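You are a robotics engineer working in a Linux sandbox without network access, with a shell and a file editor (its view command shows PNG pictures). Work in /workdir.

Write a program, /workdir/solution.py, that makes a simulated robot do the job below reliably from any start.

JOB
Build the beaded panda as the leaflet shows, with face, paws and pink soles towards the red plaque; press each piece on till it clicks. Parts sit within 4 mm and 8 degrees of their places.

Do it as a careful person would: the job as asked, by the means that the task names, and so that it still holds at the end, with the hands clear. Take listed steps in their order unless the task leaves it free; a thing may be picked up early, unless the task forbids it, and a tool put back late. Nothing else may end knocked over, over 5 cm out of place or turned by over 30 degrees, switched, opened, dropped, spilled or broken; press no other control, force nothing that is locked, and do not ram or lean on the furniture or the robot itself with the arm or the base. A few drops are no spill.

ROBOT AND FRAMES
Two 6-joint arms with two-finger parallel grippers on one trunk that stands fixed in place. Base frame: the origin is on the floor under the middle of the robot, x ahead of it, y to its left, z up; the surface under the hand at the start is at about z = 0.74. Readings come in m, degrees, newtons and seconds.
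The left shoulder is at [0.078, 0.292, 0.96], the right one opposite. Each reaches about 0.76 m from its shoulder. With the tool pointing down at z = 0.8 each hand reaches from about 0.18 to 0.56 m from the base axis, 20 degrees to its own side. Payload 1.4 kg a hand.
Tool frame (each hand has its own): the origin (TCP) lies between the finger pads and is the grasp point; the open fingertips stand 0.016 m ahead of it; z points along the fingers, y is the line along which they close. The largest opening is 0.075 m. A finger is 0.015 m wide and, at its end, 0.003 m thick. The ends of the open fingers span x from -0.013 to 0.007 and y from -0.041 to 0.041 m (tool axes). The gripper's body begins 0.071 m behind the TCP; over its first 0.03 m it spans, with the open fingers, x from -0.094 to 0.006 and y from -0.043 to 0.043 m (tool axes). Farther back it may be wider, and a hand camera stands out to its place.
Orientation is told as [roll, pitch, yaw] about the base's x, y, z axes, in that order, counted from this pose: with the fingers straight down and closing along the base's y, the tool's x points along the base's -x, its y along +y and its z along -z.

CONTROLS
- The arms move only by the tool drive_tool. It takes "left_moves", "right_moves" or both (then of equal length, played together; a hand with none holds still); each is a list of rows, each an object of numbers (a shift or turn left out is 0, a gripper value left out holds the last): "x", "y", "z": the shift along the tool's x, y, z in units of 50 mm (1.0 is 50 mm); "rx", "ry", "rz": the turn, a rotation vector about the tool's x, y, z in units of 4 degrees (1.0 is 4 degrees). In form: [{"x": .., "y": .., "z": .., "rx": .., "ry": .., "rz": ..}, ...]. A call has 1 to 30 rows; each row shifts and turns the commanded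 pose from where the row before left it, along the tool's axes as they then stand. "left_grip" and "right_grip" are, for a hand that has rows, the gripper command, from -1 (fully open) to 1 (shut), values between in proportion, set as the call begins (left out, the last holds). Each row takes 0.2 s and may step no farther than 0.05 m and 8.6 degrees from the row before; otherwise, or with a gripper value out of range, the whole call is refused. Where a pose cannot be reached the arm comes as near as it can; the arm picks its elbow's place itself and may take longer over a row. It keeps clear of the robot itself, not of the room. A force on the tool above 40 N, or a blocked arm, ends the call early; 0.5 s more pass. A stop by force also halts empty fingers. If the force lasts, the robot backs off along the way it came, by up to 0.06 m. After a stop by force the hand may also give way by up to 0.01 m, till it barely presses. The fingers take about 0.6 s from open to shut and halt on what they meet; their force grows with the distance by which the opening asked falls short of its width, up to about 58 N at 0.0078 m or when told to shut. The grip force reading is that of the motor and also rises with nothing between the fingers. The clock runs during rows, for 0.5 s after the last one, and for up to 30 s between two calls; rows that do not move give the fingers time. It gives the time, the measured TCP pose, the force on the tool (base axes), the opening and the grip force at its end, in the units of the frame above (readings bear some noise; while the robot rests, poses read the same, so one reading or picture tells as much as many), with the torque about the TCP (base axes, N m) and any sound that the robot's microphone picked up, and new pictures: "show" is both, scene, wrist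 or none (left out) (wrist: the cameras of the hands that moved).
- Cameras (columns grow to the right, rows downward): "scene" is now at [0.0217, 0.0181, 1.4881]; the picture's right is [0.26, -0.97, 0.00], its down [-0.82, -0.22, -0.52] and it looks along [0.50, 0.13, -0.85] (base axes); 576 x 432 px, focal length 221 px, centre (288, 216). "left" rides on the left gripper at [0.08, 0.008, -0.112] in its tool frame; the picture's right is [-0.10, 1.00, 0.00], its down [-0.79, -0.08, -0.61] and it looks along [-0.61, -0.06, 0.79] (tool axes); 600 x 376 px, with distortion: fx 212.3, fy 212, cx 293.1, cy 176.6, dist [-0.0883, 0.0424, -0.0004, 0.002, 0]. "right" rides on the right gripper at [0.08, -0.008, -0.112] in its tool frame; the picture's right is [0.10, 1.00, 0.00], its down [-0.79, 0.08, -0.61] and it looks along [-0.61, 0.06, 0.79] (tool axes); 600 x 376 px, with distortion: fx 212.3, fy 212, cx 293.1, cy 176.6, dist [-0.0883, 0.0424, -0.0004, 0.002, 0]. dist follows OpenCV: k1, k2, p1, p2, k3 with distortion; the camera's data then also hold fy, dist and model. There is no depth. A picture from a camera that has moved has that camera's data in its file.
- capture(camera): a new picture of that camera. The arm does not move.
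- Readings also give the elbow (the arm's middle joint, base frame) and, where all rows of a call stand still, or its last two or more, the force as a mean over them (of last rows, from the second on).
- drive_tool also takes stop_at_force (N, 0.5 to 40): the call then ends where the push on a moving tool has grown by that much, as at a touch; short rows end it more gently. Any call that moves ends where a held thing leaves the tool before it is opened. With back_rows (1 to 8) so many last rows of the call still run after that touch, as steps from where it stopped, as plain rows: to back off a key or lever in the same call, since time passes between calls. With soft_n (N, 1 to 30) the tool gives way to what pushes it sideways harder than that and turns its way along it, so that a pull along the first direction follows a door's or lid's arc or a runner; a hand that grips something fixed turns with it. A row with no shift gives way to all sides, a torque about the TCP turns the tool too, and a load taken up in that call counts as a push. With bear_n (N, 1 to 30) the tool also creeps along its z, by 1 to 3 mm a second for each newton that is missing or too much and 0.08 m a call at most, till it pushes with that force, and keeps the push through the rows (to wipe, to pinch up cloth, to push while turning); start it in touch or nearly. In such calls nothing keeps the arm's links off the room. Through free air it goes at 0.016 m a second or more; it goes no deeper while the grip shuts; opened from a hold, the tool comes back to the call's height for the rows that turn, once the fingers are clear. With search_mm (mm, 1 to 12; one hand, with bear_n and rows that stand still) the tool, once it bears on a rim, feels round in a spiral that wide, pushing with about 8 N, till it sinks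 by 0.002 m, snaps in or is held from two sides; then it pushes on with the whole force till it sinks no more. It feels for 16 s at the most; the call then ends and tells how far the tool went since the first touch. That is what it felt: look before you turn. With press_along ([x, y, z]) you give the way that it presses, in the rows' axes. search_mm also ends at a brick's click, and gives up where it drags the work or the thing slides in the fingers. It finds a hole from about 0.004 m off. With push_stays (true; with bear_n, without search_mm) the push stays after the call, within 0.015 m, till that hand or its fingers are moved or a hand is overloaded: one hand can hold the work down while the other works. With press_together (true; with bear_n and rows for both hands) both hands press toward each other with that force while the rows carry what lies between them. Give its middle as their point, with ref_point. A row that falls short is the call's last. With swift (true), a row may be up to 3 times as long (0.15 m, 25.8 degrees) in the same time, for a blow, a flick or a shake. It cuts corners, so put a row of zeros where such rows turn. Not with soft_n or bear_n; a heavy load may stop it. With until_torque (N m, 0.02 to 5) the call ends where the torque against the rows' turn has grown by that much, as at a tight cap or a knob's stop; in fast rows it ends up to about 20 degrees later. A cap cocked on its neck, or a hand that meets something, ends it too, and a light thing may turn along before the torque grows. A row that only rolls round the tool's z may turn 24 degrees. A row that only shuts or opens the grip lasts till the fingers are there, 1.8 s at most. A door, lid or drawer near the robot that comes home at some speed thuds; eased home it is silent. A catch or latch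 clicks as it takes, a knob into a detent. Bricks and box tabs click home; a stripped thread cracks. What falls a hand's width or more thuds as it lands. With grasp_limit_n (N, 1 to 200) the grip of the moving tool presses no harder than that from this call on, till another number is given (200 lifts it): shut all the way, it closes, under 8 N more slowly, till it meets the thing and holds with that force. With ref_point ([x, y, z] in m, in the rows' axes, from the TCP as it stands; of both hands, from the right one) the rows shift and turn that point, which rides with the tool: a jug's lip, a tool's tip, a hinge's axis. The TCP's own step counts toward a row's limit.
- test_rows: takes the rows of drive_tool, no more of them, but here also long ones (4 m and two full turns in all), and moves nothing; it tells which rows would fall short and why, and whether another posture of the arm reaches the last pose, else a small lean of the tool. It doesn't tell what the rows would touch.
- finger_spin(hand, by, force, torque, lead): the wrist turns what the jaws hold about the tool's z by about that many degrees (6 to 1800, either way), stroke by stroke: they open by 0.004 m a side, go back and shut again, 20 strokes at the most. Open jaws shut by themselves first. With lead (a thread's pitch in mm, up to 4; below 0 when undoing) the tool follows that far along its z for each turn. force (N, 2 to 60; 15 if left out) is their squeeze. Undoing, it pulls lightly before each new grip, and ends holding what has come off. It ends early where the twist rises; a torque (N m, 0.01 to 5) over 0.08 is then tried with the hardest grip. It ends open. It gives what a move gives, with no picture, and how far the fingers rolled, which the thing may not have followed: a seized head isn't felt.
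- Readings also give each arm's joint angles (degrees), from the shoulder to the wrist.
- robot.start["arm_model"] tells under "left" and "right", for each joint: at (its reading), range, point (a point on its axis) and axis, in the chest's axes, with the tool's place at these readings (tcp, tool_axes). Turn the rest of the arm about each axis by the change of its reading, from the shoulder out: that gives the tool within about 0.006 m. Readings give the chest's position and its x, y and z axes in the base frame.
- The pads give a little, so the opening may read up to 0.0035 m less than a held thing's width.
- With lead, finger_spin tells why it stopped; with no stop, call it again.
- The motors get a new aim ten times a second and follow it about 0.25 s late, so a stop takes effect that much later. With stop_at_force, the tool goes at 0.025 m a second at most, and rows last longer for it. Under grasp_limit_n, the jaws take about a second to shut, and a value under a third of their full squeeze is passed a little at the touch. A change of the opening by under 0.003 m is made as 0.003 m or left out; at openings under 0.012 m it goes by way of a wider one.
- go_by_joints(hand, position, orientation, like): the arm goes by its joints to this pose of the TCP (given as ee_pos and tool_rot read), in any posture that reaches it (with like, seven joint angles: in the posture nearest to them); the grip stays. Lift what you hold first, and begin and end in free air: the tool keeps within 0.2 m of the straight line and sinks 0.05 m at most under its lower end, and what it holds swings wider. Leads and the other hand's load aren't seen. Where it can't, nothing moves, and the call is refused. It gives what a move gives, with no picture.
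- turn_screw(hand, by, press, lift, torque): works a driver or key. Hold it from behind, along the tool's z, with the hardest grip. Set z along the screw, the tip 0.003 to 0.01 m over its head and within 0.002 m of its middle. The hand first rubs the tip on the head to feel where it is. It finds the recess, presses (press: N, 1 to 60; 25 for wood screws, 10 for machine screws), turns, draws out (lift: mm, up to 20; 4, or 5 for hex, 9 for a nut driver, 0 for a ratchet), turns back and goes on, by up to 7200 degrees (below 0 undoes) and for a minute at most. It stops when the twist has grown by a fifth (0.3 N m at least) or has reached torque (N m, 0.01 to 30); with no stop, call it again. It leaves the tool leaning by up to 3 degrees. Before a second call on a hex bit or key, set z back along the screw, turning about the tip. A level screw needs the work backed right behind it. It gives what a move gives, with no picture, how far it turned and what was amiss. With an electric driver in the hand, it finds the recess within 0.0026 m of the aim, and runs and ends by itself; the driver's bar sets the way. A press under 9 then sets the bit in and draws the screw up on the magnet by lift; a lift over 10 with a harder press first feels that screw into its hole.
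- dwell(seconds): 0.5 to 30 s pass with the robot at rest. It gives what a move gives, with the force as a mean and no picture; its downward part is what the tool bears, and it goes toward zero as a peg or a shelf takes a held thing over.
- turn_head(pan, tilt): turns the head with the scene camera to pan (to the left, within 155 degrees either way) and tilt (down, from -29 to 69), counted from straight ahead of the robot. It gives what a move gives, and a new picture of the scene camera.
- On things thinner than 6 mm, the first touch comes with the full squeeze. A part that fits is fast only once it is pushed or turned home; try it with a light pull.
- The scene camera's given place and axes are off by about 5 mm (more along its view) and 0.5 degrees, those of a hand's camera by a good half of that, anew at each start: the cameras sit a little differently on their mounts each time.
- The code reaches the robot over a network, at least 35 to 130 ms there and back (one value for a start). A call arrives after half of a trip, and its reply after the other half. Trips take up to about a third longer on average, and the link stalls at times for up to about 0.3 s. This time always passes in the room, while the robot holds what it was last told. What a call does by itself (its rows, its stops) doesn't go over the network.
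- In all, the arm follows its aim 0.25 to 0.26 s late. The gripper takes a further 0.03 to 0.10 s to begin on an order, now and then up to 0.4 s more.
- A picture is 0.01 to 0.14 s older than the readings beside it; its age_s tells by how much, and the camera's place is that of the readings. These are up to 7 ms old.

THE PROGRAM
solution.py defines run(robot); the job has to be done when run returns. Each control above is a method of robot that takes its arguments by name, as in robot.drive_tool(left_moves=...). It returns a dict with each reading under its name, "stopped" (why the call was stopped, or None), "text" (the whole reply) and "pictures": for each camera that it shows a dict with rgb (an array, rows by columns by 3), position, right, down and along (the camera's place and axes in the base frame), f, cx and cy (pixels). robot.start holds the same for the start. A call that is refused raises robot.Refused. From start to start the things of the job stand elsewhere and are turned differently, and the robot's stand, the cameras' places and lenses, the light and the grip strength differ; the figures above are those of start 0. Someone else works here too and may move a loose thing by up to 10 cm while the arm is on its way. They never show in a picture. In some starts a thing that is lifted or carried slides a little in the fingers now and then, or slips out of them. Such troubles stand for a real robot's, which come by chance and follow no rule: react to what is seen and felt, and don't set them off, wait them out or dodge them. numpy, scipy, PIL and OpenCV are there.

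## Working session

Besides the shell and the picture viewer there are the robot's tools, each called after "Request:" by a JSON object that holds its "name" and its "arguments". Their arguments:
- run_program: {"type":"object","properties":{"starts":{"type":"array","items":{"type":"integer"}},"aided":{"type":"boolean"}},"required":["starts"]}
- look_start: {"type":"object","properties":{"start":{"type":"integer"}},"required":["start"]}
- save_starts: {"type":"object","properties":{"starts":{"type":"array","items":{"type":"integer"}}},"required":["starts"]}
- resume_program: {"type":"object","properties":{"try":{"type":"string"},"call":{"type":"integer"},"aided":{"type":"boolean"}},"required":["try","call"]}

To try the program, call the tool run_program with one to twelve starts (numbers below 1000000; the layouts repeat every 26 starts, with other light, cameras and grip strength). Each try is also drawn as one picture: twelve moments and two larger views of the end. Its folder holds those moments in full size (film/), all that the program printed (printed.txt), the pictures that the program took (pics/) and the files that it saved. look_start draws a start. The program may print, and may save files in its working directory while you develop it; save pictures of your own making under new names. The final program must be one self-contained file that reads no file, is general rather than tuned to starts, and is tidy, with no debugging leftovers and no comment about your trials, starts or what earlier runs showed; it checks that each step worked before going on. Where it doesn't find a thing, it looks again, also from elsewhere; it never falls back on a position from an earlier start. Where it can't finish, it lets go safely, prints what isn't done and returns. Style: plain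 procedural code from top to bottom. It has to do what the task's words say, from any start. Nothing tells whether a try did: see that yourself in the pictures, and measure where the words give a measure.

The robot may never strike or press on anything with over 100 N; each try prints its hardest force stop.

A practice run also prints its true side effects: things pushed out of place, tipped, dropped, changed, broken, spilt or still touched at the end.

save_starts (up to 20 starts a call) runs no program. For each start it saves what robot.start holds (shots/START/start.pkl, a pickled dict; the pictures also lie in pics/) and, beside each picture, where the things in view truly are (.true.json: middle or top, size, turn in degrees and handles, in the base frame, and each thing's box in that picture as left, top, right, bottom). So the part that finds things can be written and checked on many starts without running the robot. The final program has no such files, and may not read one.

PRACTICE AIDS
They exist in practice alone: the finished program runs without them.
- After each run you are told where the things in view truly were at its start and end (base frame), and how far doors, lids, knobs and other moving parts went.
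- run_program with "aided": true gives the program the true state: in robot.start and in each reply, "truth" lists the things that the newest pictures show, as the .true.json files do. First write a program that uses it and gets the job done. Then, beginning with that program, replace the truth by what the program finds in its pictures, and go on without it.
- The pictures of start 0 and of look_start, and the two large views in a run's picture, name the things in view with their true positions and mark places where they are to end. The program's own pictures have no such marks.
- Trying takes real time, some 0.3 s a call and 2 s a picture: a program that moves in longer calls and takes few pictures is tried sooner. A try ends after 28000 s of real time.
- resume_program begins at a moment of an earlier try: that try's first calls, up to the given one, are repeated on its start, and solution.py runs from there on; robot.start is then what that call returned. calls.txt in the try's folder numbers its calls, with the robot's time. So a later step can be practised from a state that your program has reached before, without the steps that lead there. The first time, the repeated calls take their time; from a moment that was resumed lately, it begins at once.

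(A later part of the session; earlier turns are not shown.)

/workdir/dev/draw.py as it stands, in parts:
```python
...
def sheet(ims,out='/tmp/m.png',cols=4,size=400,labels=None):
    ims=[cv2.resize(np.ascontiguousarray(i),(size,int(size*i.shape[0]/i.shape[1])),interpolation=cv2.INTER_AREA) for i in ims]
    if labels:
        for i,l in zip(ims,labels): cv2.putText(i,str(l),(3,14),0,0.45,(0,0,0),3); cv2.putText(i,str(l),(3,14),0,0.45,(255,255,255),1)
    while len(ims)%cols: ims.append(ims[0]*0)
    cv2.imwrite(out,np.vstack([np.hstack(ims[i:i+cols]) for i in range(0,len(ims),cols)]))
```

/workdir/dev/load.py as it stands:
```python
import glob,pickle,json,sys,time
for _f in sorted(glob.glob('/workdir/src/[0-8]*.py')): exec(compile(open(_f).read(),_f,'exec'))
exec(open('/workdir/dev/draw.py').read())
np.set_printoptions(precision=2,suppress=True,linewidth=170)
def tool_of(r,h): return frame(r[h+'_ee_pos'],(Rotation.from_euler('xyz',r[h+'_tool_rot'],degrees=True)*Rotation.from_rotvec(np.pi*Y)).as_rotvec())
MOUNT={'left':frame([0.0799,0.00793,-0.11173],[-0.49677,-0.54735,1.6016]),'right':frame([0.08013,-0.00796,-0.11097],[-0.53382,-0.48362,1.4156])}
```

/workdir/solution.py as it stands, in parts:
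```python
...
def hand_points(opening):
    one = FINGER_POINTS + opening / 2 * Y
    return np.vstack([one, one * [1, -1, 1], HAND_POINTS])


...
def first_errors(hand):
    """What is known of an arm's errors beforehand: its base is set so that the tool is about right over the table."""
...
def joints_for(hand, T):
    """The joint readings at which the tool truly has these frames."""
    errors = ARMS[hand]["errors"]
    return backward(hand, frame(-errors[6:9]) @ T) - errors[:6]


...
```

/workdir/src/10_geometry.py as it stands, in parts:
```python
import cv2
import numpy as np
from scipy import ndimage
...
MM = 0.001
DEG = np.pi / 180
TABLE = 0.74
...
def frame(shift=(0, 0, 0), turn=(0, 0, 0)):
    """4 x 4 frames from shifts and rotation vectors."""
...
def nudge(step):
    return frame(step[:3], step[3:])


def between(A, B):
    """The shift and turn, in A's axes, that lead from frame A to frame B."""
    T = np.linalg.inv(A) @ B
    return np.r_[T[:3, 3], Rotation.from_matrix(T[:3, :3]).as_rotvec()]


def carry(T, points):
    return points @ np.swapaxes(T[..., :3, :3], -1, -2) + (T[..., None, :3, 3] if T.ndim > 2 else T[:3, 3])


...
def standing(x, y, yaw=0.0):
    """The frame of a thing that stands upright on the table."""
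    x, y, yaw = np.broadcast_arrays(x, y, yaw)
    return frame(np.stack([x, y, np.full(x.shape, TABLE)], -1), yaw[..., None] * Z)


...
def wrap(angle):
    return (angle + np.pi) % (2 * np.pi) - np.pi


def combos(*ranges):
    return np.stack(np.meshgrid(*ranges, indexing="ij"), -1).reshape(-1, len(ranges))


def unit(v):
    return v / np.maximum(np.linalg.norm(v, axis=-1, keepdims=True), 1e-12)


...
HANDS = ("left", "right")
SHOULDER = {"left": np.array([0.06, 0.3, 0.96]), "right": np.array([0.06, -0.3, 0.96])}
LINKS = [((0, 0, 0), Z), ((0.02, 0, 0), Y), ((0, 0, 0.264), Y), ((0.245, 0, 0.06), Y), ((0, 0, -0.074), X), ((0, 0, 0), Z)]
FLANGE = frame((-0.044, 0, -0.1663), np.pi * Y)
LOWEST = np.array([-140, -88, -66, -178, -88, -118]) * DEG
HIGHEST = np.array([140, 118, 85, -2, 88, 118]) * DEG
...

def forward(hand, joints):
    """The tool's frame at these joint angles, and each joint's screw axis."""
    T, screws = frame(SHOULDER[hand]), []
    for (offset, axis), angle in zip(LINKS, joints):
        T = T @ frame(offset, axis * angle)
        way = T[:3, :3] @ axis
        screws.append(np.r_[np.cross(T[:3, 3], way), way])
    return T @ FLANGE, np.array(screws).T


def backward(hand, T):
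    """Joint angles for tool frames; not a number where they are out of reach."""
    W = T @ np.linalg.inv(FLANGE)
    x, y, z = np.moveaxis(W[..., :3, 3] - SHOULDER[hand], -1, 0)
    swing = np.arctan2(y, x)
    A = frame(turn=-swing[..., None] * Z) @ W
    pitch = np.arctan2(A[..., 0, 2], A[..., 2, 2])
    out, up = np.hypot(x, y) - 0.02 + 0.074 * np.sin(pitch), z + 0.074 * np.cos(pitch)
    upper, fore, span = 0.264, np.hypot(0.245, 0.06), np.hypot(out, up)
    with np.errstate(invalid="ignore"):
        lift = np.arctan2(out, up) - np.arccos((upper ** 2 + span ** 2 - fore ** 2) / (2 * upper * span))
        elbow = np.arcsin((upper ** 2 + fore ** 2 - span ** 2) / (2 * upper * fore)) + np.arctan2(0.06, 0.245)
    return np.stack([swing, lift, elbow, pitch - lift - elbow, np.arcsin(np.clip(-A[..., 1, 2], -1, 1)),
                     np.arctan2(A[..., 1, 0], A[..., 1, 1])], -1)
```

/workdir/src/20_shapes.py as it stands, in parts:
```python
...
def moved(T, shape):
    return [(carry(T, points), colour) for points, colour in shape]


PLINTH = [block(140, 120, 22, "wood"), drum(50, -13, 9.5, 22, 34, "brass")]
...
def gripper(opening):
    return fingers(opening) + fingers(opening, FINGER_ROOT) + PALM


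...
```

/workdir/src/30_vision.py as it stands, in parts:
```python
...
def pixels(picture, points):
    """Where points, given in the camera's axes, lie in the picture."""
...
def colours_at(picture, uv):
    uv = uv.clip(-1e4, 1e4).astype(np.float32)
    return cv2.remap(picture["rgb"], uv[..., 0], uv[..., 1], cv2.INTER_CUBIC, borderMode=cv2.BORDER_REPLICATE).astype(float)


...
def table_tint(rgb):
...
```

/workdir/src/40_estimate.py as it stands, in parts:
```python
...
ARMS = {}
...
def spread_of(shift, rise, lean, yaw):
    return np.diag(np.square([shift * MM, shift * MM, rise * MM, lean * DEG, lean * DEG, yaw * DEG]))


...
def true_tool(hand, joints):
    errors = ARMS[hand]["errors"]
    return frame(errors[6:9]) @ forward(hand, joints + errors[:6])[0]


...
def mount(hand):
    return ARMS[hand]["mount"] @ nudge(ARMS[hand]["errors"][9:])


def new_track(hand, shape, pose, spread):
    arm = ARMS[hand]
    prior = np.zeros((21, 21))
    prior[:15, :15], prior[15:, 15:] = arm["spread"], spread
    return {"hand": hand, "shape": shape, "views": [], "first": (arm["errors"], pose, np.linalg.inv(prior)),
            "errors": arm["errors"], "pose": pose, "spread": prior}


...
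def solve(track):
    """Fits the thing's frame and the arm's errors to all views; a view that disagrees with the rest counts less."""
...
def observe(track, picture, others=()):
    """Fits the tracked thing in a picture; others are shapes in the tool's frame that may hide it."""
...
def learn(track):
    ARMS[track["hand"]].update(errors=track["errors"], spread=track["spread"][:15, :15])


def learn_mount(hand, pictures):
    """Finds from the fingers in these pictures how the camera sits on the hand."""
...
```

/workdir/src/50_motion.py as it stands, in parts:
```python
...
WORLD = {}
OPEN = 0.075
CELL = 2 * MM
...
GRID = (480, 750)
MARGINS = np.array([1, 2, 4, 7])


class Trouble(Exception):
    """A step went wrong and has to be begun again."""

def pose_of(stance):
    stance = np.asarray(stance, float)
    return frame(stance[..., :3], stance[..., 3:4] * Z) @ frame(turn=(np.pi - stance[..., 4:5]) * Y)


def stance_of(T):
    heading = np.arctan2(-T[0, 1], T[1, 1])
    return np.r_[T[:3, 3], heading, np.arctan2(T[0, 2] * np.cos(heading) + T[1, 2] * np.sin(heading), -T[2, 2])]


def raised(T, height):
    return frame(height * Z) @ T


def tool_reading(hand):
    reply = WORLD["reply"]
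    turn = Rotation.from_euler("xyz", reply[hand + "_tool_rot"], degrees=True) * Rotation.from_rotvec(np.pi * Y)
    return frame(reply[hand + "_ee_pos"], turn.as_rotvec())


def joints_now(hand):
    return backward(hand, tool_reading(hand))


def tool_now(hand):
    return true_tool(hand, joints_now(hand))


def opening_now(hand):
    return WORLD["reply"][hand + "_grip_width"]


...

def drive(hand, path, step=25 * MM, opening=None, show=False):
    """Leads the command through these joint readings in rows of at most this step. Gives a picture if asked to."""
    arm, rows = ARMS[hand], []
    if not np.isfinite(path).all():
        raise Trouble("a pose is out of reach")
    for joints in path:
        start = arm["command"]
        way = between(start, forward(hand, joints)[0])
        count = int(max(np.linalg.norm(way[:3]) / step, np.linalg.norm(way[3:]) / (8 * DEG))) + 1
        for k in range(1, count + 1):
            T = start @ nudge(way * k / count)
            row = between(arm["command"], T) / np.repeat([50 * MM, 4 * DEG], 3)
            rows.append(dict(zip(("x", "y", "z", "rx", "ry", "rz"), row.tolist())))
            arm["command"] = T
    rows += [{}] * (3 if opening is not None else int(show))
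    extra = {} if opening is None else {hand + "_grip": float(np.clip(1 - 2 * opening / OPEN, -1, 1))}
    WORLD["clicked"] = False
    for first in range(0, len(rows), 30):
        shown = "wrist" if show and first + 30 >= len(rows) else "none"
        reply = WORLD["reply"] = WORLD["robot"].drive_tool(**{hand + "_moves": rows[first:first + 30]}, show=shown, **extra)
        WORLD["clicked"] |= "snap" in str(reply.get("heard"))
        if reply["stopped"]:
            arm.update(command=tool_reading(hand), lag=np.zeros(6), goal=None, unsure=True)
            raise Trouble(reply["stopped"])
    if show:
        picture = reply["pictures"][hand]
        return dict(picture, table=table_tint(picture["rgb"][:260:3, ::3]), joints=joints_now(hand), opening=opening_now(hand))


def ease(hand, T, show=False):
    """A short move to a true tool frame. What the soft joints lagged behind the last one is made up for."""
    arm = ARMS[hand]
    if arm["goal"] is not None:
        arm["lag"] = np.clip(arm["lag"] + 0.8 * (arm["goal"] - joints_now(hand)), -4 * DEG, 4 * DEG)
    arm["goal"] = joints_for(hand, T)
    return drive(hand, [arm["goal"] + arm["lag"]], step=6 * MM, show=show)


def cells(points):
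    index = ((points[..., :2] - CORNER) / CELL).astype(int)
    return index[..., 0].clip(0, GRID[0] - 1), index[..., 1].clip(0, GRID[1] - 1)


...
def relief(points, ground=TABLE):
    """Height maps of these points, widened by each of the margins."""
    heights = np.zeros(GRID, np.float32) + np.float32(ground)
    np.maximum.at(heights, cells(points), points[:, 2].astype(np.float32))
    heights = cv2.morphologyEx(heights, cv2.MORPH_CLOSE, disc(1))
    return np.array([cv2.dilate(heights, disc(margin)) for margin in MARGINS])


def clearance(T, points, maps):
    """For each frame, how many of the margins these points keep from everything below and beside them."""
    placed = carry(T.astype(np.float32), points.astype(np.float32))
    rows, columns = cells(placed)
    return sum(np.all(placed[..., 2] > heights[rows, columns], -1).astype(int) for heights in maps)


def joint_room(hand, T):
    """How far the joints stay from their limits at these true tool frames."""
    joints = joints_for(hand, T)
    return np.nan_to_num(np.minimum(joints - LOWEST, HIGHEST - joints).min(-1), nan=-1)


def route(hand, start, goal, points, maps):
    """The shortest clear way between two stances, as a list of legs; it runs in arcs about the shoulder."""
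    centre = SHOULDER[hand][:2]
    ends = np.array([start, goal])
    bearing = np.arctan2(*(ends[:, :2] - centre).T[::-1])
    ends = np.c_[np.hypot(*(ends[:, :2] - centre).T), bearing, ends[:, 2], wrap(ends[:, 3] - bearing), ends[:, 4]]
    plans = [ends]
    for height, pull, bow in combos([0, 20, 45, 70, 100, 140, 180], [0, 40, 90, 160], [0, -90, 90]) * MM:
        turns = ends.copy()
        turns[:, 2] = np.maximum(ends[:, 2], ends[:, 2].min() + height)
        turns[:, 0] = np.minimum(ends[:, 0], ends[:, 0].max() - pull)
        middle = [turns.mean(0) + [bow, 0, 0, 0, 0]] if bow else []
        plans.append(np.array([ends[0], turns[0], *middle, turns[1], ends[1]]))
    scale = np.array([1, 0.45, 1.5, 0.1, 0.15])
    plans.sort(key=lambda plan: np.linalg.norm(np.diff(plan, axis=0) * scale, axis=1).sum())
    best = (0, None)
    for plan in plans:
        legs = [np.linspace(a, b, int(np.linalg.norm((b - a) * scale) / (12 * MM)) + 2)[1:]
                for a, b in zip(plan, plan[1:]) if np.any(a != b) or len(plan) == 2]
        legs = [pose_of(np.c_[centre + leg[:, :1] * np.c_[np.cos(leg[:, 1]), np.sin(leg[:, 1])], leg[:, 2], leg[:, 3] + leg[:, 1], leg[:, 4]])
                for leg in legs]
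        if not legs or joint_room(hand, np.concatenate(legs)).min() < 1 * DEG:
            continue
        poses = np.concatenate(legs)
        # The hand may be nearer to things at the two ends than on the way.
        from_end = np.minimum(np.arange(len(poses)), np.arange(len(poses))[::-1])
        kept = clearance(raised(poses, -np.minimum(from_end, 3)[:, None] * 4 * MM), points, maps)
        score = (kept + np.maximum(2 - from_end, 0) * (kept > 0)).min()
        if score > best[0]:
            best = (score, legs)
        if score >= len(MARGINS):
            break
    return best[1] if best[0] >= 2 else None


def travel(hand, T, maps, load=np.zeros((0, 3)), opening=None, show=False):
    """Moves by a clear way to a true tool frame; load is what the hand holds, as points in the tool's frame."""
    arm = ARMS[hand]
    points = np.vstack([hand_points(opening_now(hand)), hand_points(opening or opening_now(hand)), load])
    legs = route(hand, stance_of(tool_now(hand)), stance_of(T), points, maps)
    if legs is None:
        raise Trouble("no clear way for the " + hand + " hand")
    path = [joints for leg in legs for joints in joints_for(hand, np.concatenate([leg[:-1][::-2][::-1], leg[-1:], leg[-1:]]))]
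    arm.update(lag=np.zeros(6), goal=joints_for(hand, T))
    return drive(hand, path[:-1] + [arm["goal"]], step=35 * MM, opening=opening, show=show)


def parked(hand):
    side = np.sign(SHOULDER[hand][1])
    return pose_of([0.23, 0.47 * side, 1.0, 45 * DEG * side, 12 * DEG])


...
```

View /workdir/start0/pics/000_scene.png

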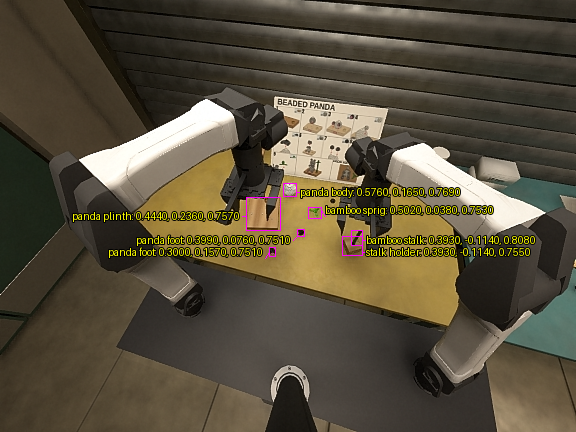

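```bash
cd /workdir; ls runs/016_start19 runs/017_start19 runs/013_start20 runs/009_start3 | head -60; cat runs/017_start19/printed.txt | head; python3 - <<'E'
import pickle,numpy as np,collections
R=pickle.load(open('/workdir/runs/017_start19/R.pkl','rb'))
print(type(R),len(R)); print(R[0]);print(R[1])
import re
print(collections.Counter(re.sub(r'[-\d.]+','#',r[-1])[:250] for r in R))
L=pickle.load(open('/workdir/dev/layouts.pkl','rb'))
for t in L[0]: print(t)
E
```

```text
runs/009_start3:
J.pkl
calls.txt
film
film.png
log.pkl
out.txt
pics
printed.txt
solution.py

runs/013_start20:
calls.txt
film
film.png
log.pkl
out.txt
pics
printed.txt
solution.py

runs/016_start19:
calls.txt
film
film.png
out.txt
pics
printed.txt
solution.py

runs/017_start19:
R.pkl
calls.txt
film
film.png
out.txt
pics
printed.txt
solution.py
<class 'list'> 260
(array([ 0.20894982,  0.22633224,  0.90592173, -0.75127939,  0.16684396]), 'every row is in reach')
(array([ 0.23998638,  0.48867245,  0.7723791 , -0.70534451,  0.28162246]), 'every row is in reach')
Counter({'every row is in reach': 177, "left hand would fall short: row # (row #: the arm would meet the robot's body; short by # m and # degrees; no clear posture reaches the last pose from here; it does with the tool turned by [#, #, #] degrees about the base axes)": 49, "left hand would fall short: row # (row #: the arm would meet the robot's body; short by # m and # degrees; no clear posture reaches the last pose from here)": 27, "left hand would fall short: row # (row #: the arm would meet the robot's body; short by # m and # degrees; another posture of the arm reaches the last pose)": 5, 'left hand would fall short: row # (row #: joint # at its end (# is at the shoulder); short by # m and # degrees; another posture of the arm reaches the last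 pose)': 2})
{'name': 'panda plinth', 'centre': [0.444, 0.236, 0.757], 'size': [0.14, 0.12, 0.034], 'yaw': 14.0, 'tilt': 0, 'foot_top_z': [0.74, 0.774], 'box': [283, 115, 346, 185]}
{'name': 'panda body', 'centre': [0.576, 0.165, 0.769], 'size': [0.056, 0.056, 0.058], 'yaw': -11.0, 'tilt': 0, 'foot_top_z': [0.74, 0.798], 'box': [277, 190, 299, 213]}
{'name': 'panda shoulder yoke', 'centre': [0.575, -0.123, 0.753], 'size': [0.057, 0.059, 0.027], 'yaw': 78.0, 'tilt': 0, 'foot_top_z': [0.74, 0.767], 'box': [168, 192, 189, 209]}
{'name': 'panda head', 'centre': [0.59, 0.33, 0.765], 'size': [0.054, 0.053, 0.05], 'yaw': -121.0, 'tilt': 0, 'foot_top_z': [0.74, 0.79], 'box': [342, 194, 351, 212]}
{'name': 'panda ear', 'centre': [0.574, -0.017, 0.749], 'size': [0.022, 0.022, 0.018], 'yaw': -149.0, 'tilt': 0, 'foot_top_z': [0.74, 0.758]}
{'name': 'panda foot', 'centre': [0.399, 0.076, 0.751], 'size': [0.024, 0.03, 0.022], 'yaw': -150.0, 'tilt': 0, 'foot_top_z': [0.74, 0.762], 'box': [234, 131, 248, 144]}
{'name': 'panda ear', 'centre': [0.509, -0.204, 0.749], 'size': [0.022, 0.022, 0.018], 'yaw': 151.0, 'tilt': 0, 'foot_top_z': [0.74, 0.758], 'box': [133, 178, 144, 187]}
{'name': 'panda foot', 'centre': [0.3, 0.157, 0.751], 'size': [0.024, 0.03, 0.022], 'yaw': -66.0, 'tilt': 0, 'foot_top_z': [0.74, 0.762], 'box': [269, 77, 284, 94]}
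{'name': 'panda tail', 'centre': [0.444, 0.385, 0.749], 'size': [0.02, 0.02, 0.019], 'yaw': -59.0, 'tilt': 0, 'foot_top_z': [0.74, 0.759], 'box': [382, 147, 391, 155]}
{'name': 'bamboo stalk', 'centre': [0.393, -0.114, 0.808], 'size': [0.012, 0.012, 0.124], 'yaw': -60.0, 'tilt': 0, 'foot_top_z': [0.746, 0.87], 'box': [115, 141, 150, 175]}
{'name': 'bamboo sprig', 'centre': [0.502, 0.038, 0.753], 'size': [0.045, 0.051, 0.026], 'yaw': -152.0, 'tilt': 0, 'foot_top_z': [0.74, 0.766]}
{'name': 'stalk holder', 'centre': [0.393, -0.114, 0.755], 'size': [0.05, 0.05, 0.03], 'yaw': -60.0, 'tilt': 0, 'foot_top_z': [0.74, 0.77], 'box': [129, 122, 171, 158]}
```

```bash
cd /workdir; cat runs/017_start19/solution.py | tail -22; python3 - <<'E'
import pickle,numpy as np,collections
L=pickle.load(open('/workdir/dev/layouts.pkl','rb'))
for i,l in (L.items() if isinstance(L,dict) else enumerate(L)):
    s=[(t['name'][6:],t['centre'][:2]) for t in l if t['centre'][0]<0.29]
    print(i,len(l),s)
R=pickle.load(open('/workdir/runs/017_start19/R.pkl','rb'))
np.set_printoptions(precision=3,suppress=True)
for r in [r for r in R if 'body' in r[1]][:8]: print(r)
E
```

```text
    finally:
        r=WORLD['reply']; d=between(ARMS[hand]['command'],tool_reading(hand))
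        ex=[l for l in r['text'].split('\n') if not any(l.startswith(k) for k in ('left_','right_','chest','head','left joints','right joints','clock','pictures'))]
        if ex or np.linalg.norm(d[:3])>VERBOSE: log('   drive',hand,len(path),'off',d[:3]*1e3,d[3:]/DEG,'q',r[hand+'_joint angles'],'F',r[hand+'_ft_force'],ex)
VERBOSE=0.015
def run(robot):
    start_up(robot); h='left'; res=[]
    base=ARMS[h]['command']
    def test(T):
        w=between(base,T); r=robot.test_rows(left_moves=[dict(zip(('x','y','z','rx','ry','rz'),(w/np.repeat([.05,4*DEG],3)).tolist()))])
        return r
    jump(h,joints_for(h,pose_of([0.38,0.1,0.9,-0.5,0.2]))); base=ARMS[h]['command']
    t0=time.time()
    for i in range(260):
        for k in range(1000):
            s=np.array([RANDOM.uniform(0.16,0.36),RANDOM.uniform(-0.1,0.55),RANDOM.uniform(0.76,0.92),0,RANDOM.uniform(0,45*DEG)])
            s[3]=np.arctan2(s[1]-0.3,s[0]-0.06)+RANDOM.uniform(-1.9,1.9)
            if joint_room(h,pose_of(s))>4*DEG and carry(pose_of(s),hand_points(0.07))[:,0].min()<0.2: break
        r=test(pose_of(s)); res.append((s,r['text']))
        if i<2: log(list(r.keys()),r)
    log(time.time()-t0)
    pickle.dump(res,open('R.pkl','wb'))
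0 12 []
1 12 []
2 11 [('shoulder yoke', [0.258, 0.087])]
3 12 [('head', [0.238, 0.224]), ('ear', [0.226, -0.139])]
4 14 [('body', [0.277, 0.127]), ('ear', [0.226, -0.076]), ('foot', [0.204, 0.186])]
5 13 [('foot', [0.271, -0.027])]
6 13 []
7 12 []
8 12 []
9 12 [('foot', [0.289, 0.138])]
10 12 []
11 12 []
12 12 []
13 11 []
14 12 [('foot', [0.249, -0.034])]
15 12 []
16 13 []
17 13 [('body', [0.281, 0.019]), ('foot', [0.287, 0.285])]
18 14 [('shoulder yoke', [0.274, 0.096]), ('head', [0.269, 0.2]), (' sprig', [0.203, 0.016])]
19 14 [('ear', [0.285, 0.137]), (' sprig', [0.217, 0.067])]
20 14 [('shoulder yoke', [0.226, 0.197]), ('head', [0.25, 0.282]), ('foot', [0.26, 0.058])]
21 11 []
22 12 []
23 12 [('ear', [0.254, 0.117])]
24 12 []
25 12 []
(array([0.259, 0.099, 0.804, 0.525, 0.486]), "left hand would fall short: row 1 (row 1: the arm would meet the robot's body; short by 0.006 m and 2.0 degrees; no clear posture reaches the last pose from here; it does with the tool turned by [-13.0, 4.0, -5.0] degrees about the base axes)")
(array([0.222, 0.323, 0.918, 0.135, 0.439]), "left hand would fall short: row 1 (row 1: the arm would meet the robot's body; short by 0.059 m and 8.0 degrees; no clear posture reaches the last pose from here; it does with the tool turned by [-27.0, -4.0, -13.0] degrees about the base axes)")
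(array([ 0.235,  0.246,  0.799, -1.007,  0.468]), "left hand would fall short: row 1 (row 1: the arm would meet the robot's body; short by 0.005 m and 1.0 degrees; no clear posture reaches the last pose from here; it does with the tool turned by [-7.0, 11.0, -7.0] degrees about the base axes)")
(array([ 0.178,  0.23 ,  0.832, -0.172,  0.019]), "left hand would fall short: row 1 (row 1: the arm would meet the robot's body; short by 0.037 m and 3.0 degrees; no clear posture reaches the last pose from here)")
(array([ 0.224, -0.076,  0.793, -0.401,  0.726]), "left hand would fall short: row 1 (row 1: the arm would meet the robot's body; short by 0.068 m and 8.0 degrees; no clear posture reaches the last pose from here; it does with the tool turned by [12.0, 28.0, 0.0] degrees about the base axes)")
(array([0.179, 0.268, 0.884, 1.51 , 0.186]), "left hand would fall short: row 1 (row 1: the arm would meet the robot's body; short by 0.012 m and 5.0 degrees; no clear posture reaches the last pose from here; it does with the tool turned by [-10.0, 11.0, 2.0] degrees about the base axes)")
(array([0.193, 0.06 , 0.795, 0.007, 0.683]), "left hand would fall short: row 1 (row 1: the arm would meet the robot's body; short by 0.052 m and 9.0 degrees; no clear posture reaches the last pose from here; it does with the tool turned by [0.0, 30.0, 0.0] degrees about the base axes)")
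(array([ 0.183,  0.265,  0.849, -0.202,  0.502]), "left hand would fall short: row 1 (row 1: the arm would meet the robot's body; short by 0.087 m and 8.0 degrees; no clear posture reaches the last pose from here)")
```

```bash
cd /workdir; cat > /tmp/body.py <<'E'
exec(open('dev/load.py').read())
from scipy.optimize import minimize
import re
R=[r for r in pickle.load(open('/workdir/runs/017_start19/R.pkl','rb')) if 'joint' not in r[1]]
y=np.array(['body' in r[1] for r in R])
short=np.array([float(re.search(r'short by ([\d.]+)',r[1]).group(1)) if 'body' in r[1] else 0 for r in R])
base=pose_of([0.38,0.1,0.9,-0.5,0.2])
P=np.array([[base@nudge(between(base,pose_of(r[0]))*k) for k in (0.8,0.9,1)] for r in R])
def dist(p,zb,xf=0.147,zt=0.89):
    d=np.stack([p[...,0]-xf,np.maximum(p[...,2]-zt,zb-p[...,2])],-1)
    box=np.linalg.norm(d.clip(0),axis=-1)+d.max(-1).clip(None,0)
    c=np.stack([np.hypot(p[...,0]-0.06,p[...,1]-0.3)-0.04,p[...,2]-1.0],-1)
    return np.minimum(box,np.linalg.norm(c.clip(0),axis=-1)+c.max(-1).clip(None,0))
def clear(v):
    pts=v[1:].reshape(-1,4)
    d=dist(carry(P,pts[:,:3]),v[0])-pts[:,3]
    return d.min((1,2))
def cost(v):
    c=clear(v); s=np.where(y,-c,c)/0.004
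    return np.logaddexp(0,-s).clip(0,6).sum()+np.sum((v-v0)**2)/0.03**2*0.5
for zb in (0.5,0.86):
  v0=np.r_[zb, 0.08,0.008,-0.112,0.03, 0,0.04,0,0.02, 0,-0.04,0,0.02, -0.044,0,-0.1,0.06, -0.044,0,-0.17,0.05]
  r=minimize(cost,v0,method='Powell'); c=clear(r.x)
  print(r.fun,((c<0)!=y).sum(),r.x[0]); print(r.x[1:].reshape(-1,4)*1e3)
  for i in np.flatnonzero((c<0)!=y): print(R[i][0]*[1e3,1e3,1e3,57.3,57.3],y[i],round(c[i]*1e3),short[i])
E
python3 /tmp/body.py
```

```text
33.43879757963666 12 0.49999999919872434
[[  59.61    9.03 -165.54   36.02]
 [  -0.06   34.53   -7.61   24.84]
 [   6.62  -44.87  -53.04   23.92]
 [ -67.99  -20.01 -112.45   71.47]
 [ -44.     -0.   -170.     50.  ]]
[239.99 488.67 772.38 -40.42  16.14] False -4 0.0
[222.49 323.09 917.52   7.71  25.13] True 6 0.059
[234.99 245.82 799.11 -57.68  26.83] True 4 0.005
[ 243.74  -42.2   811.59 -159.39    8.92] False -10 0.0
[ 207.25  171.13  835.27 -123.46   11.35] True 0 0.012
[203.88 451.12 839.87 111.46  29.28] True 1 0.006
[221.88 138.99 832.28 -35.94  33.62] False -4 0.0
[ 204.7   -51.03  768.37 -152.14   44.71] True 4 0.01
[195.22 408.53 898.49  56.81  11.18] False 0 0.0
[ 248.14  -56.29  763.23 -150.48   23.37] True 4 0.005
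[231.57 527.84 800.03  13.69  32.72] False -19 0.0
[ 259.43  -99.71  811.18 -142.38    7.26] False 0 0.0
34.6775210598681 9 0.8229520288861671
[[  59.02    8.47 -165.97   36.59]
 [  -1.37   28.93  -16.01   30.82]
 [   7.01  -50.75  -48.78   19.47]
 [ -64.61  -15.28 -113.95   75.96]
 [ -44.     -0.   -170.     50.  ]]
[239.99 488.67 772.38 -40.42  16.14] False -4 0.0
[222.49 323.09 917.52   7.71  25.13] True 6 0.059
[234.99 245.82 799.11 -57.68  26.83] True 4 0.005
[ 243.74  -42.2   811.59 -159.39    8.92] False -11 0.0
[203.88 451.12 839.87 111.46  29.28] True 2 0.006
[221.88 138.99 832.28 -35.94  33.62] False -1 0.0
[ 204.7   -51.03  768.37 -152.14   44.71] True 5 0.01
[ 248.14  -56.29  763.23 -150.48   23.37] True 5 0.005
[231.57 527.84 800.03  13.69  32.72] False -19 0.0
```

```bash
cd /workdir; python3 - <<'E'
import re
p='src/50_motion.py'; s=open(p).read()
old=s[s.index("def drive(hand, path"):s.index("def ease(")]
new='''def rows_along(hand, path, step):
    """Rows of at most this step that lead the command through these joint readings, and where they leave it."""
    if not np.isfinite(path).all():
        raise Trouble("a pose is out of reach")
    command, rows = ARMS[hand]["command"], []
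    for joints in path:
        start = command
        way = between(start, forward(hand, joints)[0])
        count = int(max(np.linalg.norm(way[:3]) / step, np.linalg.norm(way[3:]) / (8 * DEG))) + 1
        for k in range(1, count + 1):
            T = start @ nudge(way * k / count)
            row = between(command, T) / np.repeat([50 * MM, 4 * DEG], 3)
            rows.append(dict(zip(("x", "y", "z", "rx", "ry", "rz"), row.tolist())))
            command = T
    return rows, command


def in_reach(hand, path):
    """Asks the robot whether it can follow these joint readings."""
    path = [path[k] for k in np.unique(np.linspace(0, len(path) - 1, 14).round().astype(int))]
    rows = rows_along(hand, path, 1.0)[0]
    return "fall short" not in WORLD["robot"].test_rows(**{hand + "_moves": rows[:30]})["text"]


def drive(hand, path, step=25 * MM, opening=None, show=False):
    """Leads the command through these joint readings. Gives a picture if asked to."""
    arm = ARMS[hand]
    rows, arm["command"] = rows_along(hand, path, step)
    rows += [{}] * (3 if opening is not None else int(show))
    extra = {} if opening is None else {hand + "_grip": float(np.clip(1 - 2 * opening / OPEN, -1, 1))}
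    WORLD["clicked"] = False
    for first in range(0, len(rows), 30):
        shown = "wrist" if show and first + 30 >= len(rows) else "none"
        reply = WORLD["reply"] = WORLD["robot"].drive_tool(**{hand + "_moves": rows[first:first + 30]}, show=shown, **extra)
        WORLD["clicked"] |= "snap" in str(reply.get("heard"))
        if reply["stopped"] or "out of reach" in reply["text"]:
            arm.update(command=tool_reading(hand), lag=np.zeros(6), goal=None, unsure=True)
            raise Trouble(reply["stopped"] or "a move fell short")
    if show:
        picture = reply["pictures"][hand]
        return dict(picture, table=table_tint(picture["rgb"][:260:3, ::3]), joints=joints_now(hand), opening=opening_now(hand))


'''
s=s.replace(old,new)
s=s.replace('''    way = between(start, forward(hand, joints)[0])
        count = int(max(np.linalg.norm(way[:3]) / step, np.linalg.norm(way[3:]) / (8 * DEG))) + 1''','''    way = between(start, forward(hand, joints)[0])
        count = int(max(np.linalg.norm(way[:3]), np.linalg.norm(way[3:]) * min(step, 35 * MM) / (8 * DEG)) / step) + 1''')
open(p,'w').write(s)
E
grep -n "count = int" src/50_motion.py
```

```text
66:        count = int(max(np.linalg.norm(way[:3]), np.linalg.norm(way[3:]) * min(step, 35 * MM) / (8 * DEG)) / step) + 1
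```

```bash
cd /workdir; python3 - <<'E'
p='src/10_geometry.py'; s=open(p).read()
old=s[s.index("def forward("):s.index("def backward(")]
new='''def forward(hand, joints):
    """The tool's frames at these joint angles, and each joint's screw axis."""
    T, screws = frame(SHOULDER[hand]), []
    for (offset, axis), angle in zip(LINKS, np.moveaxis(joints, -1, 0)):
        T = T @ frame(offset, np.multiply.outer(angle, axis))
        way = T[..., :3, :3] @ axis
        screws.append(np.concatenate([np.cross(T[..., :3, 3], way), way], -1))
    return T @ FLANGE, np.stack(screws, -1)


'''
s=s.replace(old,new); open(p,'w').write(s)
p='src/50_motion.py'; s=open(p).read()
s=s.replace("def rows_along(hand, path, step):","def rows_along(hand, path, step, turn):")
s=s.replace("count = int(max(np.linalg.norm(way[:3]), np.linalg.norm(way[3:]) * min(step, 35 * MM) / (8 * DEG)) / step) + 1","count = int(max(np.linalg.norm(way[:3]) / step, np.linalg.norm(way[3:]) / turn)) + 1")
s=s.replace("rows = rows_along(hand, path, 1.0)[0]\n","rows = rows_along(hand, path, 1.0, np.pi)[0]\n").replace("rows[:30]})","rows})")
s=s.replace('rows, arm["command"] = rows_along(hand, path, step)','rows, arm["command"] = rows_along(hand, path, step, 8 * DEG)')
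old=s[s.index("def joint_room("):s.index("def parked(")]
new='''def joint_room(hand, T):
    """How far the joints may turn, at these true tool frames, till they reach a limit or the hand meets the trunk."""
    joints = joints_for(hand, T)
    room = np.nan_to_num(np.minimum(joints - LOWEST, HIGHEST - joints).min(-1), nan=-1)
    x, y, z = np.moveaxis(carry(forward(hand, np.nan_to_num(joints))[0], BULGES[:, :3]), -1, 0)
    shelf = np.hypot((x - SHELF[0]).clip(0), (z - SHELF[1]).clip(0))
    post = np.hypot((np.hypot(x - SHOULDER[hand][0], y - SHOULDER[hand][1]) - 0.05).clip(0), (z - 1.02).clip(0))
    return np.minimum(room, (np.minimum(shelf, post) - BULGES[:, 3]).min(-1) / 0.15)


def routes(hand, start, goal, points, maps):
    """Clear ways between two stances, the best first, each a list of tool frames; they run in arcs about the shoulder."""
    centre = SHOULDER[hand][:2]
    ends = np.array([start, goal])
    bearing = np.arctan2(*(ends[:, :2] - centre).T[::-1])
    ends = np.c_[np.hypot(*(ends[:, :2] - centre).T), bearing, ends[:, 2], wrap(ends[:, 3] - bearing), ends[:, 4]]
    plans = [ends]
    for height, pull, bow in combos([0, 20, 45, 70, 100, 140, 180], [0, 40, 90, 160], [0, -90, 90]) * MM:
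        turns = ends.copy()
        turns[:, 2] = np.maximum(ends[:, 2], ends[:, 2].min() + height)
        turns[:, 0] = np.minimum(ends[:, 0], ends[:, 0].max() - pull)
        middle = [turns.mean(0) + [bow, 0, 0, 0, 0]] if bow else []
        plans.append(np.array([ends[0], turns[0], *middle, turns[1], ends[1]]))
    scale = np.array([1, 0.45, 1.5, 0.1, 0.15])
    plans.sort(key=lambda plan: np.linalg.norm(np.diff(plan, axis=0) * scale, axis=1).sum())
    tight = []
    for plan in plans:
        legs = [np.linspace(a, b, int(np.linalg.norm((b - a) * scale) / (12 * MM)) + 2)[1:]
                for a, b in zip(plan, plan[1:]) if np.any(a != b) or len(plan) == 2] or [plan[-1:]]
        legs = [pose_of(np.c_[centre + leg[:, :1] * np.c_[np.cos(leg[:, 1]), np.sin(leg[:, 1])], leg[:, 2], leg[:, 3] + leg[:, 1], leg[:, 4]])
                for leg in legs]
        poses = np.concatenate(legs)
        # The hand may be nearer to things at the two ends than on the way.
        from_end = np.minimum(np.arange(len(poses)), np.arange(len(poses))[::-1])
        if np.any(joint_room(hand, poses) < np.where(from_end < 2, -0.5, 1) * DEG):
            continue
        kept = clearance(raised(poses, -np.minimum(from_end, 3)[:, None] * 4 * MM), points, maps)
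        score = (kept + np.maximum(2 - from_end, 0) * (kept > 0)).min()
        way = np.concatenate([np.concatenate([leg[:-1][::-2][::-1], leg[-1:], leg[-1:]]) for leg in legs])[:-1]
        if score >= len(MARGINS):
            yield way
        elif score >= 2:
            tight.append((-score, len(tight), way))
    yield from (way for _, _, way in sorted(tight))


def travel(hand, T, maps, load=NOTHING, opening=None, show=False):
    """Moves by a clear way to a true tool frame; load is what the hand holds, as points in the tool's frame."""
    arm = ARMS[hand]
    points = np.vstack([hand_points(opening_now(hand)), hand_points(opening or opening_now(hand)), load])
    escape = raised(tool_now(hand), np.arange(16)[:, None] * 10 * MM)
    escape = escape[:1 + np.argmax((clearance(escape, points, maps) >= 2) & (joint_room(hand, escape) > 0))]
    for way in islice(routes(hand, stance_of(escape[-1]), stance_of(T), points, maps), 0, 12, 1):
        path = list(joints_for(hand, np.concatenate([escape[1:], way[:-1], T[None]])))
        if in_reach(hand, path):
            arm.update(lag=np.zeros(6), goal=path[-1])
            return drive(hand, path, step=35 * MM, opening=opening, show=show)
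    raise Trouble("no clear way for the " + hand + " hand")


'''
s=s.replace(old,new)
s=s.replace("MARGINS = np.array([1, 2, 4, 7])\n","""MARGINS = np.array([1, 2, 4, 7])
NOTHING = np.zeros((0, 3))
SHELF = (0.147, 0.89)
BULGES = np.array([(59, 0, -166, 40), (0, 33, -14, 28), (0, -33, -14, 28), (7, 48, -50, 20), (7, -48, -50, 20), (-65, 0, -114, 78)]) * MM
""").replace("load=np.zeros((0, 3))","load=NOTHING").replace("0, 12, 1):","8):")
s=s.replace('''    np.maximum.at(heights, cells(points)''','''    heights[:int(SHELF[0] / CELL) + 1] = SHELF[1]
    np.maximum.at(heights, cells(points)''')
open(p,'w').write(s)
p='src/10_geometry.py'; s=open(p).read()
s=s.replace("import cv2\n","from itertools import islice\n\nimport cv2\n",1); open(p,'w').write(s)
E
cat src/[0-8]*.py dev/aid.py /tmp/e1.py > solution.py; python3 -c "
exec(open('/workdir/dev/load.py').read())
for h in HANDS: ARMS[h]=dict(first_errors(h),mount=MOUNT[h])
print(joint_room('left',parked('left'))/DEG, joint_room('left',pose_of([[.2,.186,.75,h,t] for h in (-2,-1,0,1) for t in (0,.3)]))/DEG)
m=relief(np.array([[.4,.1,.8]]))
t=time.time();print(len(next(routes('left',stance_of(parked('left')),[.4,.1,.9,0,.3],hand_points(.07),m))),time.time()-t)
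"
```

```text
18.551169133875252 [-19.88 -14.06  -4.27 -14.84  -5.35 -14.84  -4.27 -14.84]
27 0.005247592926025391
```

Request:
{"name": "run_program", "arguments": {"starts": [19,22], "aided": true}}

```text
start 19: the program ran to its end; ended at 315 s after 168 calls; force stops 0; side effects: none; picture: runs/018_start19/film.png
truly, at the start (base frame, m): panda plinth middle [0.404, 0.217, 0.757], turned -87.0 degrees; panda body middle [0.547, 0.267, 0.769], turned -173.0 degrees; panda shoulder yoke middle [0.308, 0.042, 0.753], turned -77.0 degrees; panda head middle [0.509, 0.04, 0.765], turned -91.0 degrees; panda ear middle [0.285, 0.137, 0.749], turned -115.0 degrees; panda foot middle [0.474, 0.36, 0.751], turned -109.0 degrees; panda ear middle [0.437, 0.002, 0.749], turned 41.0 degrees; panda foot middle [0.367, 0.108, 0.751], turned 108.0 degrees; panda tail middle [0.518, 0.137, 0.749], turned -89.0 degrees; bamboo stalk middle [0.43, -0.092, 0.808], turned -69.0 degrees; bamboo sprig middle [0.217, 0.067, 0.753], turned -166.0 degrees; sample sign middle [0.615, 0.448, 0.757], turned -84.0 degrees; stalk holder middle [0.43, -0.092, 0.755], turned -69.0 degrees; leaflet middle [0.722, 0.058, 0.873], turned -89.0 degrees
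truly, at the end (base frame, m): panda plinth middle [0.404, 0.217, 0.757], turned -87.0 degrees; panda body middle [0.547, 0.267, 0.769], turned -173.0 degrees; panda shoulder yoke middle [0.308, 0.042, 0.753], turned -77.0 degrees; panda head middle [0.509, 0.04, 0.765], turned -91.0 degrees; panda ear middle [0.285, 0.137, 0.749], turned -115.0 degrees; panda foot middle [0.474, 0.36, 0.751], turned -109.0 degrees; panda ear middle [0.437, 0.002, 0.749], turned 41.0 degrees; panda foot middle [0.367, 0.108, 0.751], turned 108.0 degrees; bamboo stalk middle [0.43, -0.092, 0.808], turned -69.0 degrees; bamboo sprig middle [0.217, 0.067, 0.753], turned -166.0 degrees

start 22: the program ran to its end; ended at 297 s after 163 calls; force stops 0; side effects: none; picture: runs/018_start22/film.png
truly, at the start (base frame, m): panda plinth middle [0.347, 0.135, 0.757], turned 96.0 degrees; panda body middle [0.615, 0.366, 0.769], turned -18.0 degrees; panda shoulder yoke middle [0.436, -0.05, 0.753], turned 177.0 degrees; panda head middle [0.571, 0.161, 0.765], turned 124.0 degrees; panda ear middle [0.477, -0.114, 0.749], turned 78.0 degrees; panda foot middle [0.467, 0.024, 0.751], turned 59.0 degrees; panda ear middle [0.644, 0.125, 0.749], turned 74.0 degrees; panda foot middle [0.574, -0.236, 0.751], turned -38.0 degrees; panda tail middle [0.47, 0.146, 0.749], turned -86.0 degrees; bamboo stalk middle [0.52, -0.039, 0.808], turned -80.0 degrees; bamboo sprig middle [0.604, 0.049, 0.753], turned 86.0 degrees; stalk holder middle [0.52, -0.039, 0.755], turned -80.0 degrees
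truly, at the end (base frame, m): panda plinth middle [0.347, 0.135, 0.757], turned 96.0 degrees; panda body middle [0.615, 0.366, 0.769], turned -18.0 degrees; panda shoulder yoke middle [0.436, -0.05, 0.753], turned 177.0 degrees; panda head middle [0.571, 0.161, 0.765], turned 124.0 degrees; panda ear middle [0.477, -0.114, 0.749], turned 78.0 degrees; panda foot middle [0.467, 0.024, 0.751], turned 59.0 degrees; panda ear middle [0.644, 0.125, 0.749], turned 74.0 degrees; panda foot middle [0.574, -0.236, 0.751], turned -38.0 degrees; bamboo stalk middle [0.52, -0.039, 0.808], turned -80.0 degrees; bamboo sprig middle [0.604, 0.049, 0.753], turned 86.0 degrees
```

```bash
cd /workdir; ls -la --time-style=full-iso runs/018*/ | head -40; cut -c1-220 runs/018_start19/out.txt | grep -v "   drive" | head -50
```

```text
runs/018_start19/:
total 55852
drwxr-xr-x  4 agent agent     4096 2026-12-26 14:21:01.624447883 +0000 .
drwxr-xr-x 20 agent agent     4096 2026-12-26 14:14:32.368464513 +0000 ..
-rw-r--r--  1 agent agent 55765628 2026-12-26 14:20:49.948448382 +0000 D.pkl
-rw-r--r--  1 agent agent     3621 1970-01-01 00:00:00.000000000 +0000 calls.txt
drwxr-xr-x  2 agent agent     4096 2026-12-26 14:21:01.604447884 +0000 film
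-rw-r--r--  1 agent agent  1344985 1970-01-01 00:00:00.000000000 +0000 film.png
-rw-r--r--  1 agent agent    13731 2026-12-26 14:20:49.920448384 +0000 out.txt
drwxr-xr-x  2 agent agent     4096 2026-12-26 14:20:45.984222860 +0000 pics
-rw-r--r--  1 agent agent        0 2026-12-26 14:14:32.503630757 +0000 printed.txt
-rw-r--r--  1 agent agent    37418 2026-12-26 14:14:31.932142622 +0000 solution.py

runs/018_start22/:
total 55932
drwxr-xr-x  4 agent agent     4096 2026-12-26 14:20:42.892448684 +0000 .
drwxr-xr-x 20 agent agent     4096 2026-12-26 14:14:32.368464513 +0000 ..
-rw-r--r--  1 agent agent 55765628 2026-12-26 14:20:31.840449156 +0000 D.pkl
-rw-r--r--  1 agent agent     3507 1970-01-01 00:00:00.000000000 +0000 calls.txt
drwxr-xr-x  2 agent agent     4096 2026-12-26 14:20:42.876448684 +0000 film
-rw-r--r--  1 agent agent  1427955 1970-01-01 00:00:00.000000000 +0000 film.png
-rw-r--r--  1 agent agent    13635 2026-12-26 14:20:31.812449157 +0000 out.txt
drwxr-xr-x  2 agent agent     4096 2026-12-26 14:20:27.835420303 +0000 pics
-rw-r--r--  1 agent agent        0 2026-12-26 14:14:32.912464490 +0000 printed.txt
-rw-r--r--  1 agent agent    37418 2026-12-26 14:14:32.376654879 +0000 solution.py
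   2.5 ['panda plinth', 'panda body', 'panda shoulder yoke', 'panda head', 'panda ear', 'panda foot', 'panda ear', 'panda foot', 'panda tail', 'bamboo stalk', 'bamboo sprig', 'sample sign', 'stalk holder', 'leaflet']
  11.6 left 0 [453.39 315.57 838.88 -57.79  41.82] match 0.73 104 dq [-0.1  -0.16 -0.03 -3.5  -0.46 -0.07] 0.2 6.8
  18.4 left 1 [469.85 194.19 857.78  92.6   16.74] match 0.93 107 dq [ 0.15 -0.06  0.18 -3.59 -1.1  -0.04] 0.2 6.7
  21.0 left 2 [334.08 236.31 830.88  74.95  40.34] match 0.69 134 dq [-0.13 -0.7   0.33 -3.27 -1.36  0.49] 0.1 4.2
  27.7 left 3 [306.32 183.13 951.17 -69.21   0.36] match 0.99 85 dq [-0.12 -0.47  0.6  -3.99 -1.27  0.36] 0.2 7.7
  31.3 left 4 [399.5  274.42 830.66  13.52   7.64] match 0.86 133 dq [-0.   -0.56  0.84 -4.1  -1.22  0.17] 0.2 4.5
  34.2 left 5 [384.79 330.23 938.84   1.35   5.64] match 0.95 86 dq [ 0.02 -0.6   0.89 -4.08 -1.25  0.12] 0.2 3.5
  37.5 left 6 [375.18 226.43 812.71 -66.71   2.16] match 0.97 103 dq [-0.04 -0.53  0.88 -4.12 -1.25  0.13] 0.2 3.8
  40.5 left 7 [435.73 236.53 931.22 -71.3    0.95] match 0.99 83 dq [-0.05 -0.62  0.86 -4.01 -1.25  0.16] 0.2 4.3
  42.6 left 8 [355.45 221.07 972.25 -89.81   4.75] match 1.00 74 dq [-0.04 -0.53  0.8  -4.05 -1.25  0.14] 0.2 3.8
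  42.6 cal [-0.05 -0.54  0.79 -4.04 -1.3   0.24] [-12.02   4.87   4.27  -1.87   0.14   4.01   1.59   0.31   3.4 ] [2, 2, 8, 2, 3, 0, 2, 5, 5]
  53.4 panda body done
  77.9 panda shoulder yoke done
 109.2 panda head done
 132.0 panda ear done
 161.1 panda foot done
 187.1 panda ear done
 208.5 panda foot done
 225.6 panda tail done
 243.5 bamboo sprig done
 266.1 right 0 [429.88 165.83 841.1   97.79  39.31] match 0.87 115 dq [-0.35  0.01 -0.03  0.69 -1.1  -0.56] 0.2 6.8
 270.5 right 1 [369.03 134.51 851.05  -1.19  31.85] match 0.91 121 dq [-0.09 -0.   -0.04  0.32 -1.83 -0.76] 0.2 3.3
 272.2 right 2 [368.68 162.37 829.81 -12.29  43.57] match 0.76 131 dq [ 0.03  0.06 -0.01  0.2  -1.86 -0.85] 0.1 1.8
 276.5 right 3 [300.82 179.51 895.69  75.12  22.11] match 0.94 101 dq [ 0.01  0.05 -0.02  0.13 -1.91 -0.82] 0.2 3.6
 279.0 right 4 [357.16  94.27 932.96 111.75  22.68] match 0.89 81 dq [-0.09  0.01 -0.1   0.26 -1.76 -0.67] 0.2 2.4
 282.1 right 5 [362.49 191.91 817.45  83.57  39.89] match 0.73 147 dq [-0.07 -0.    0.18 -0.03 -1.87 -0.67] 0.2 2.7
 284.2 right 6 [471.98 182.06 829.94  65.59  44.04] match 0.77 132 dq [ 0.1   0.12  0.28 -0.11 -1.77 -0.83] 0.2 2.2
 287.5 right 7 [282.81 161.61 941.31  75.31  19.09] match 0.99 84 dq [ 0.08  0.11  0.26 -0.12 -1.77 -0.81] 0.1 2.8
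 291.2 right 8 [320.66  76.99 925.49  -4.1   16.92] match 1.00 79 dq [ 0.02  0.17  0.25 -0.19 -1.78 -0.74] 0.1 3.9
 291.2 cal [ 0.06  0.21  0.24 -0.28 -1.8  -0.81] [-2.6   1.13  1.78  0.34  1.17  0.34 -1.55  0.92  0.75] [2, 1, 2, 3, 4, 4, 5, 1, 3]
 304.7 bamboo stalk done
```

```bash
cd /workdir; cat > dev/data.py <<'E'
exec(open('/workdir/dev/load.py').read())
def load_run(d):
    import os
    if os.path.exists(f'/workdir/runs/{d}/C.pkl'): return pickle.load(open(f'/workdir/runs/{d}/C.pkl','rb'))
    D=pickle.load(open(f'/workdir/runs/{d}/D.pkl','rb')); D['arms']={}
    for h in HANDS:
        ARMS[h]=dict(first_errors(h),mount=D['mount'][h])
        V=[(t,P) for hh,t,P in D['views'] if hh==h]
        learn_mount(h,[P for t,P in V][::3])
        pl=V[0][0]; tr=new_track(h,PLINTH,standing(*pl['centre'][:2],pl['yaw']*DEG),spread_of(0.3,0.1,0.02,0.3))
        for t,P in V[:9]:
            v=observe(tr,P)
            if v['match']>0.5: tr['views'].append(v); solve(tr)
        tr['views']=[observe(tr,P) for t,P in V[:9]]; solve(tr); learn(tr)
        D['arms'][h]=dict(ARMS[h])
        for t,P in V:
            P['camera']=true_tool(h,P['joints'])@mount(h); P['hiding']=moved(np.linalg.inv(mount(h)),gripper(P['opening'])); P['hand']=h
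    pickle.dump(D,open(f'/workdir/runs/{d}/C.pkl','wb'))
    return D
def crop(P,c,size,px=300,gamma=0.6):
    M=np.linalg.inv(P['camera']); p=carry(M,np.array(c)); uv=pixels(P,p)
    # virtual camera looking straight at the point, upright
    z=unit(p); up=M[:3,:3]@Z; x=unit(np.cross(z,up)); y=np.cross(z,x)
    g=np.linspace(-size/2,size/2,px); pts=p+g[None,:,None]*x+g[:,None,None]*y
    im=colours_at(P,pixels(P,pts)).clip(0,255)
    return np.ascontiguousarray((255*(im/255)**gamma).astype(np.uint8)[...,::-1]),(p,x,y,z,size,px)
def azel(P,t):
    d=carry(np.linalg.inv(standing(*t['centre'][:2],t['yaw']*DEG)),P['camera'][:3,3])-[0,0,t['centre'][2]-TABLE]
    return 'az%d el%d d%d'%(np.arctan2(d[0],-d[1])/DEG,np.arcsin(d[2]/np.linalg.norm(d))/DEG,np.linalg.norm(d)*1e3)
E
cat > /tmp/a.py <<'E'
exec(open('/workdir/dev/data.py').read())
Ds=[load_run(d) for d in ('018_start19','018_start22')]
for D in Ds: print([ (D['arms'][h]['errors'][:6]/DEG) for h in HANDS])
for names,out in ((('body','yoke','head'),'/tmp/m.png'),(('foot','ear','tail'),'/tmp/m2.png'),(('stalk','sprig'),'/tmp/m3.png')):
    ims=[];lab=[]
    for n in names:
        for D in Ds:
            for h,t,P in D['views']:
                if t and n in t['name']:
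                    ims.append(crop(P,t['centre'],max(t['size'])*1.4,200)[0]); lab.append(azel(P,t))
    sheet(ims,out,cols=8,size=200,labels=lab)
E
python3 /tmp/a.py
```

```text
[array([ 0.03, -0.19,  0.35, -3.85, -1.22,  0.15]), array([ 0.13,  0.23,  0.24, -0.27, -1.82, -0.81])]
[array([ 0.16,  0.34, -0.13,  1.14,  1.4 ,  1.19]), array([ 0.45,  0.35,  0.05,  2.6 , -0.33,  1.2 ])]
```

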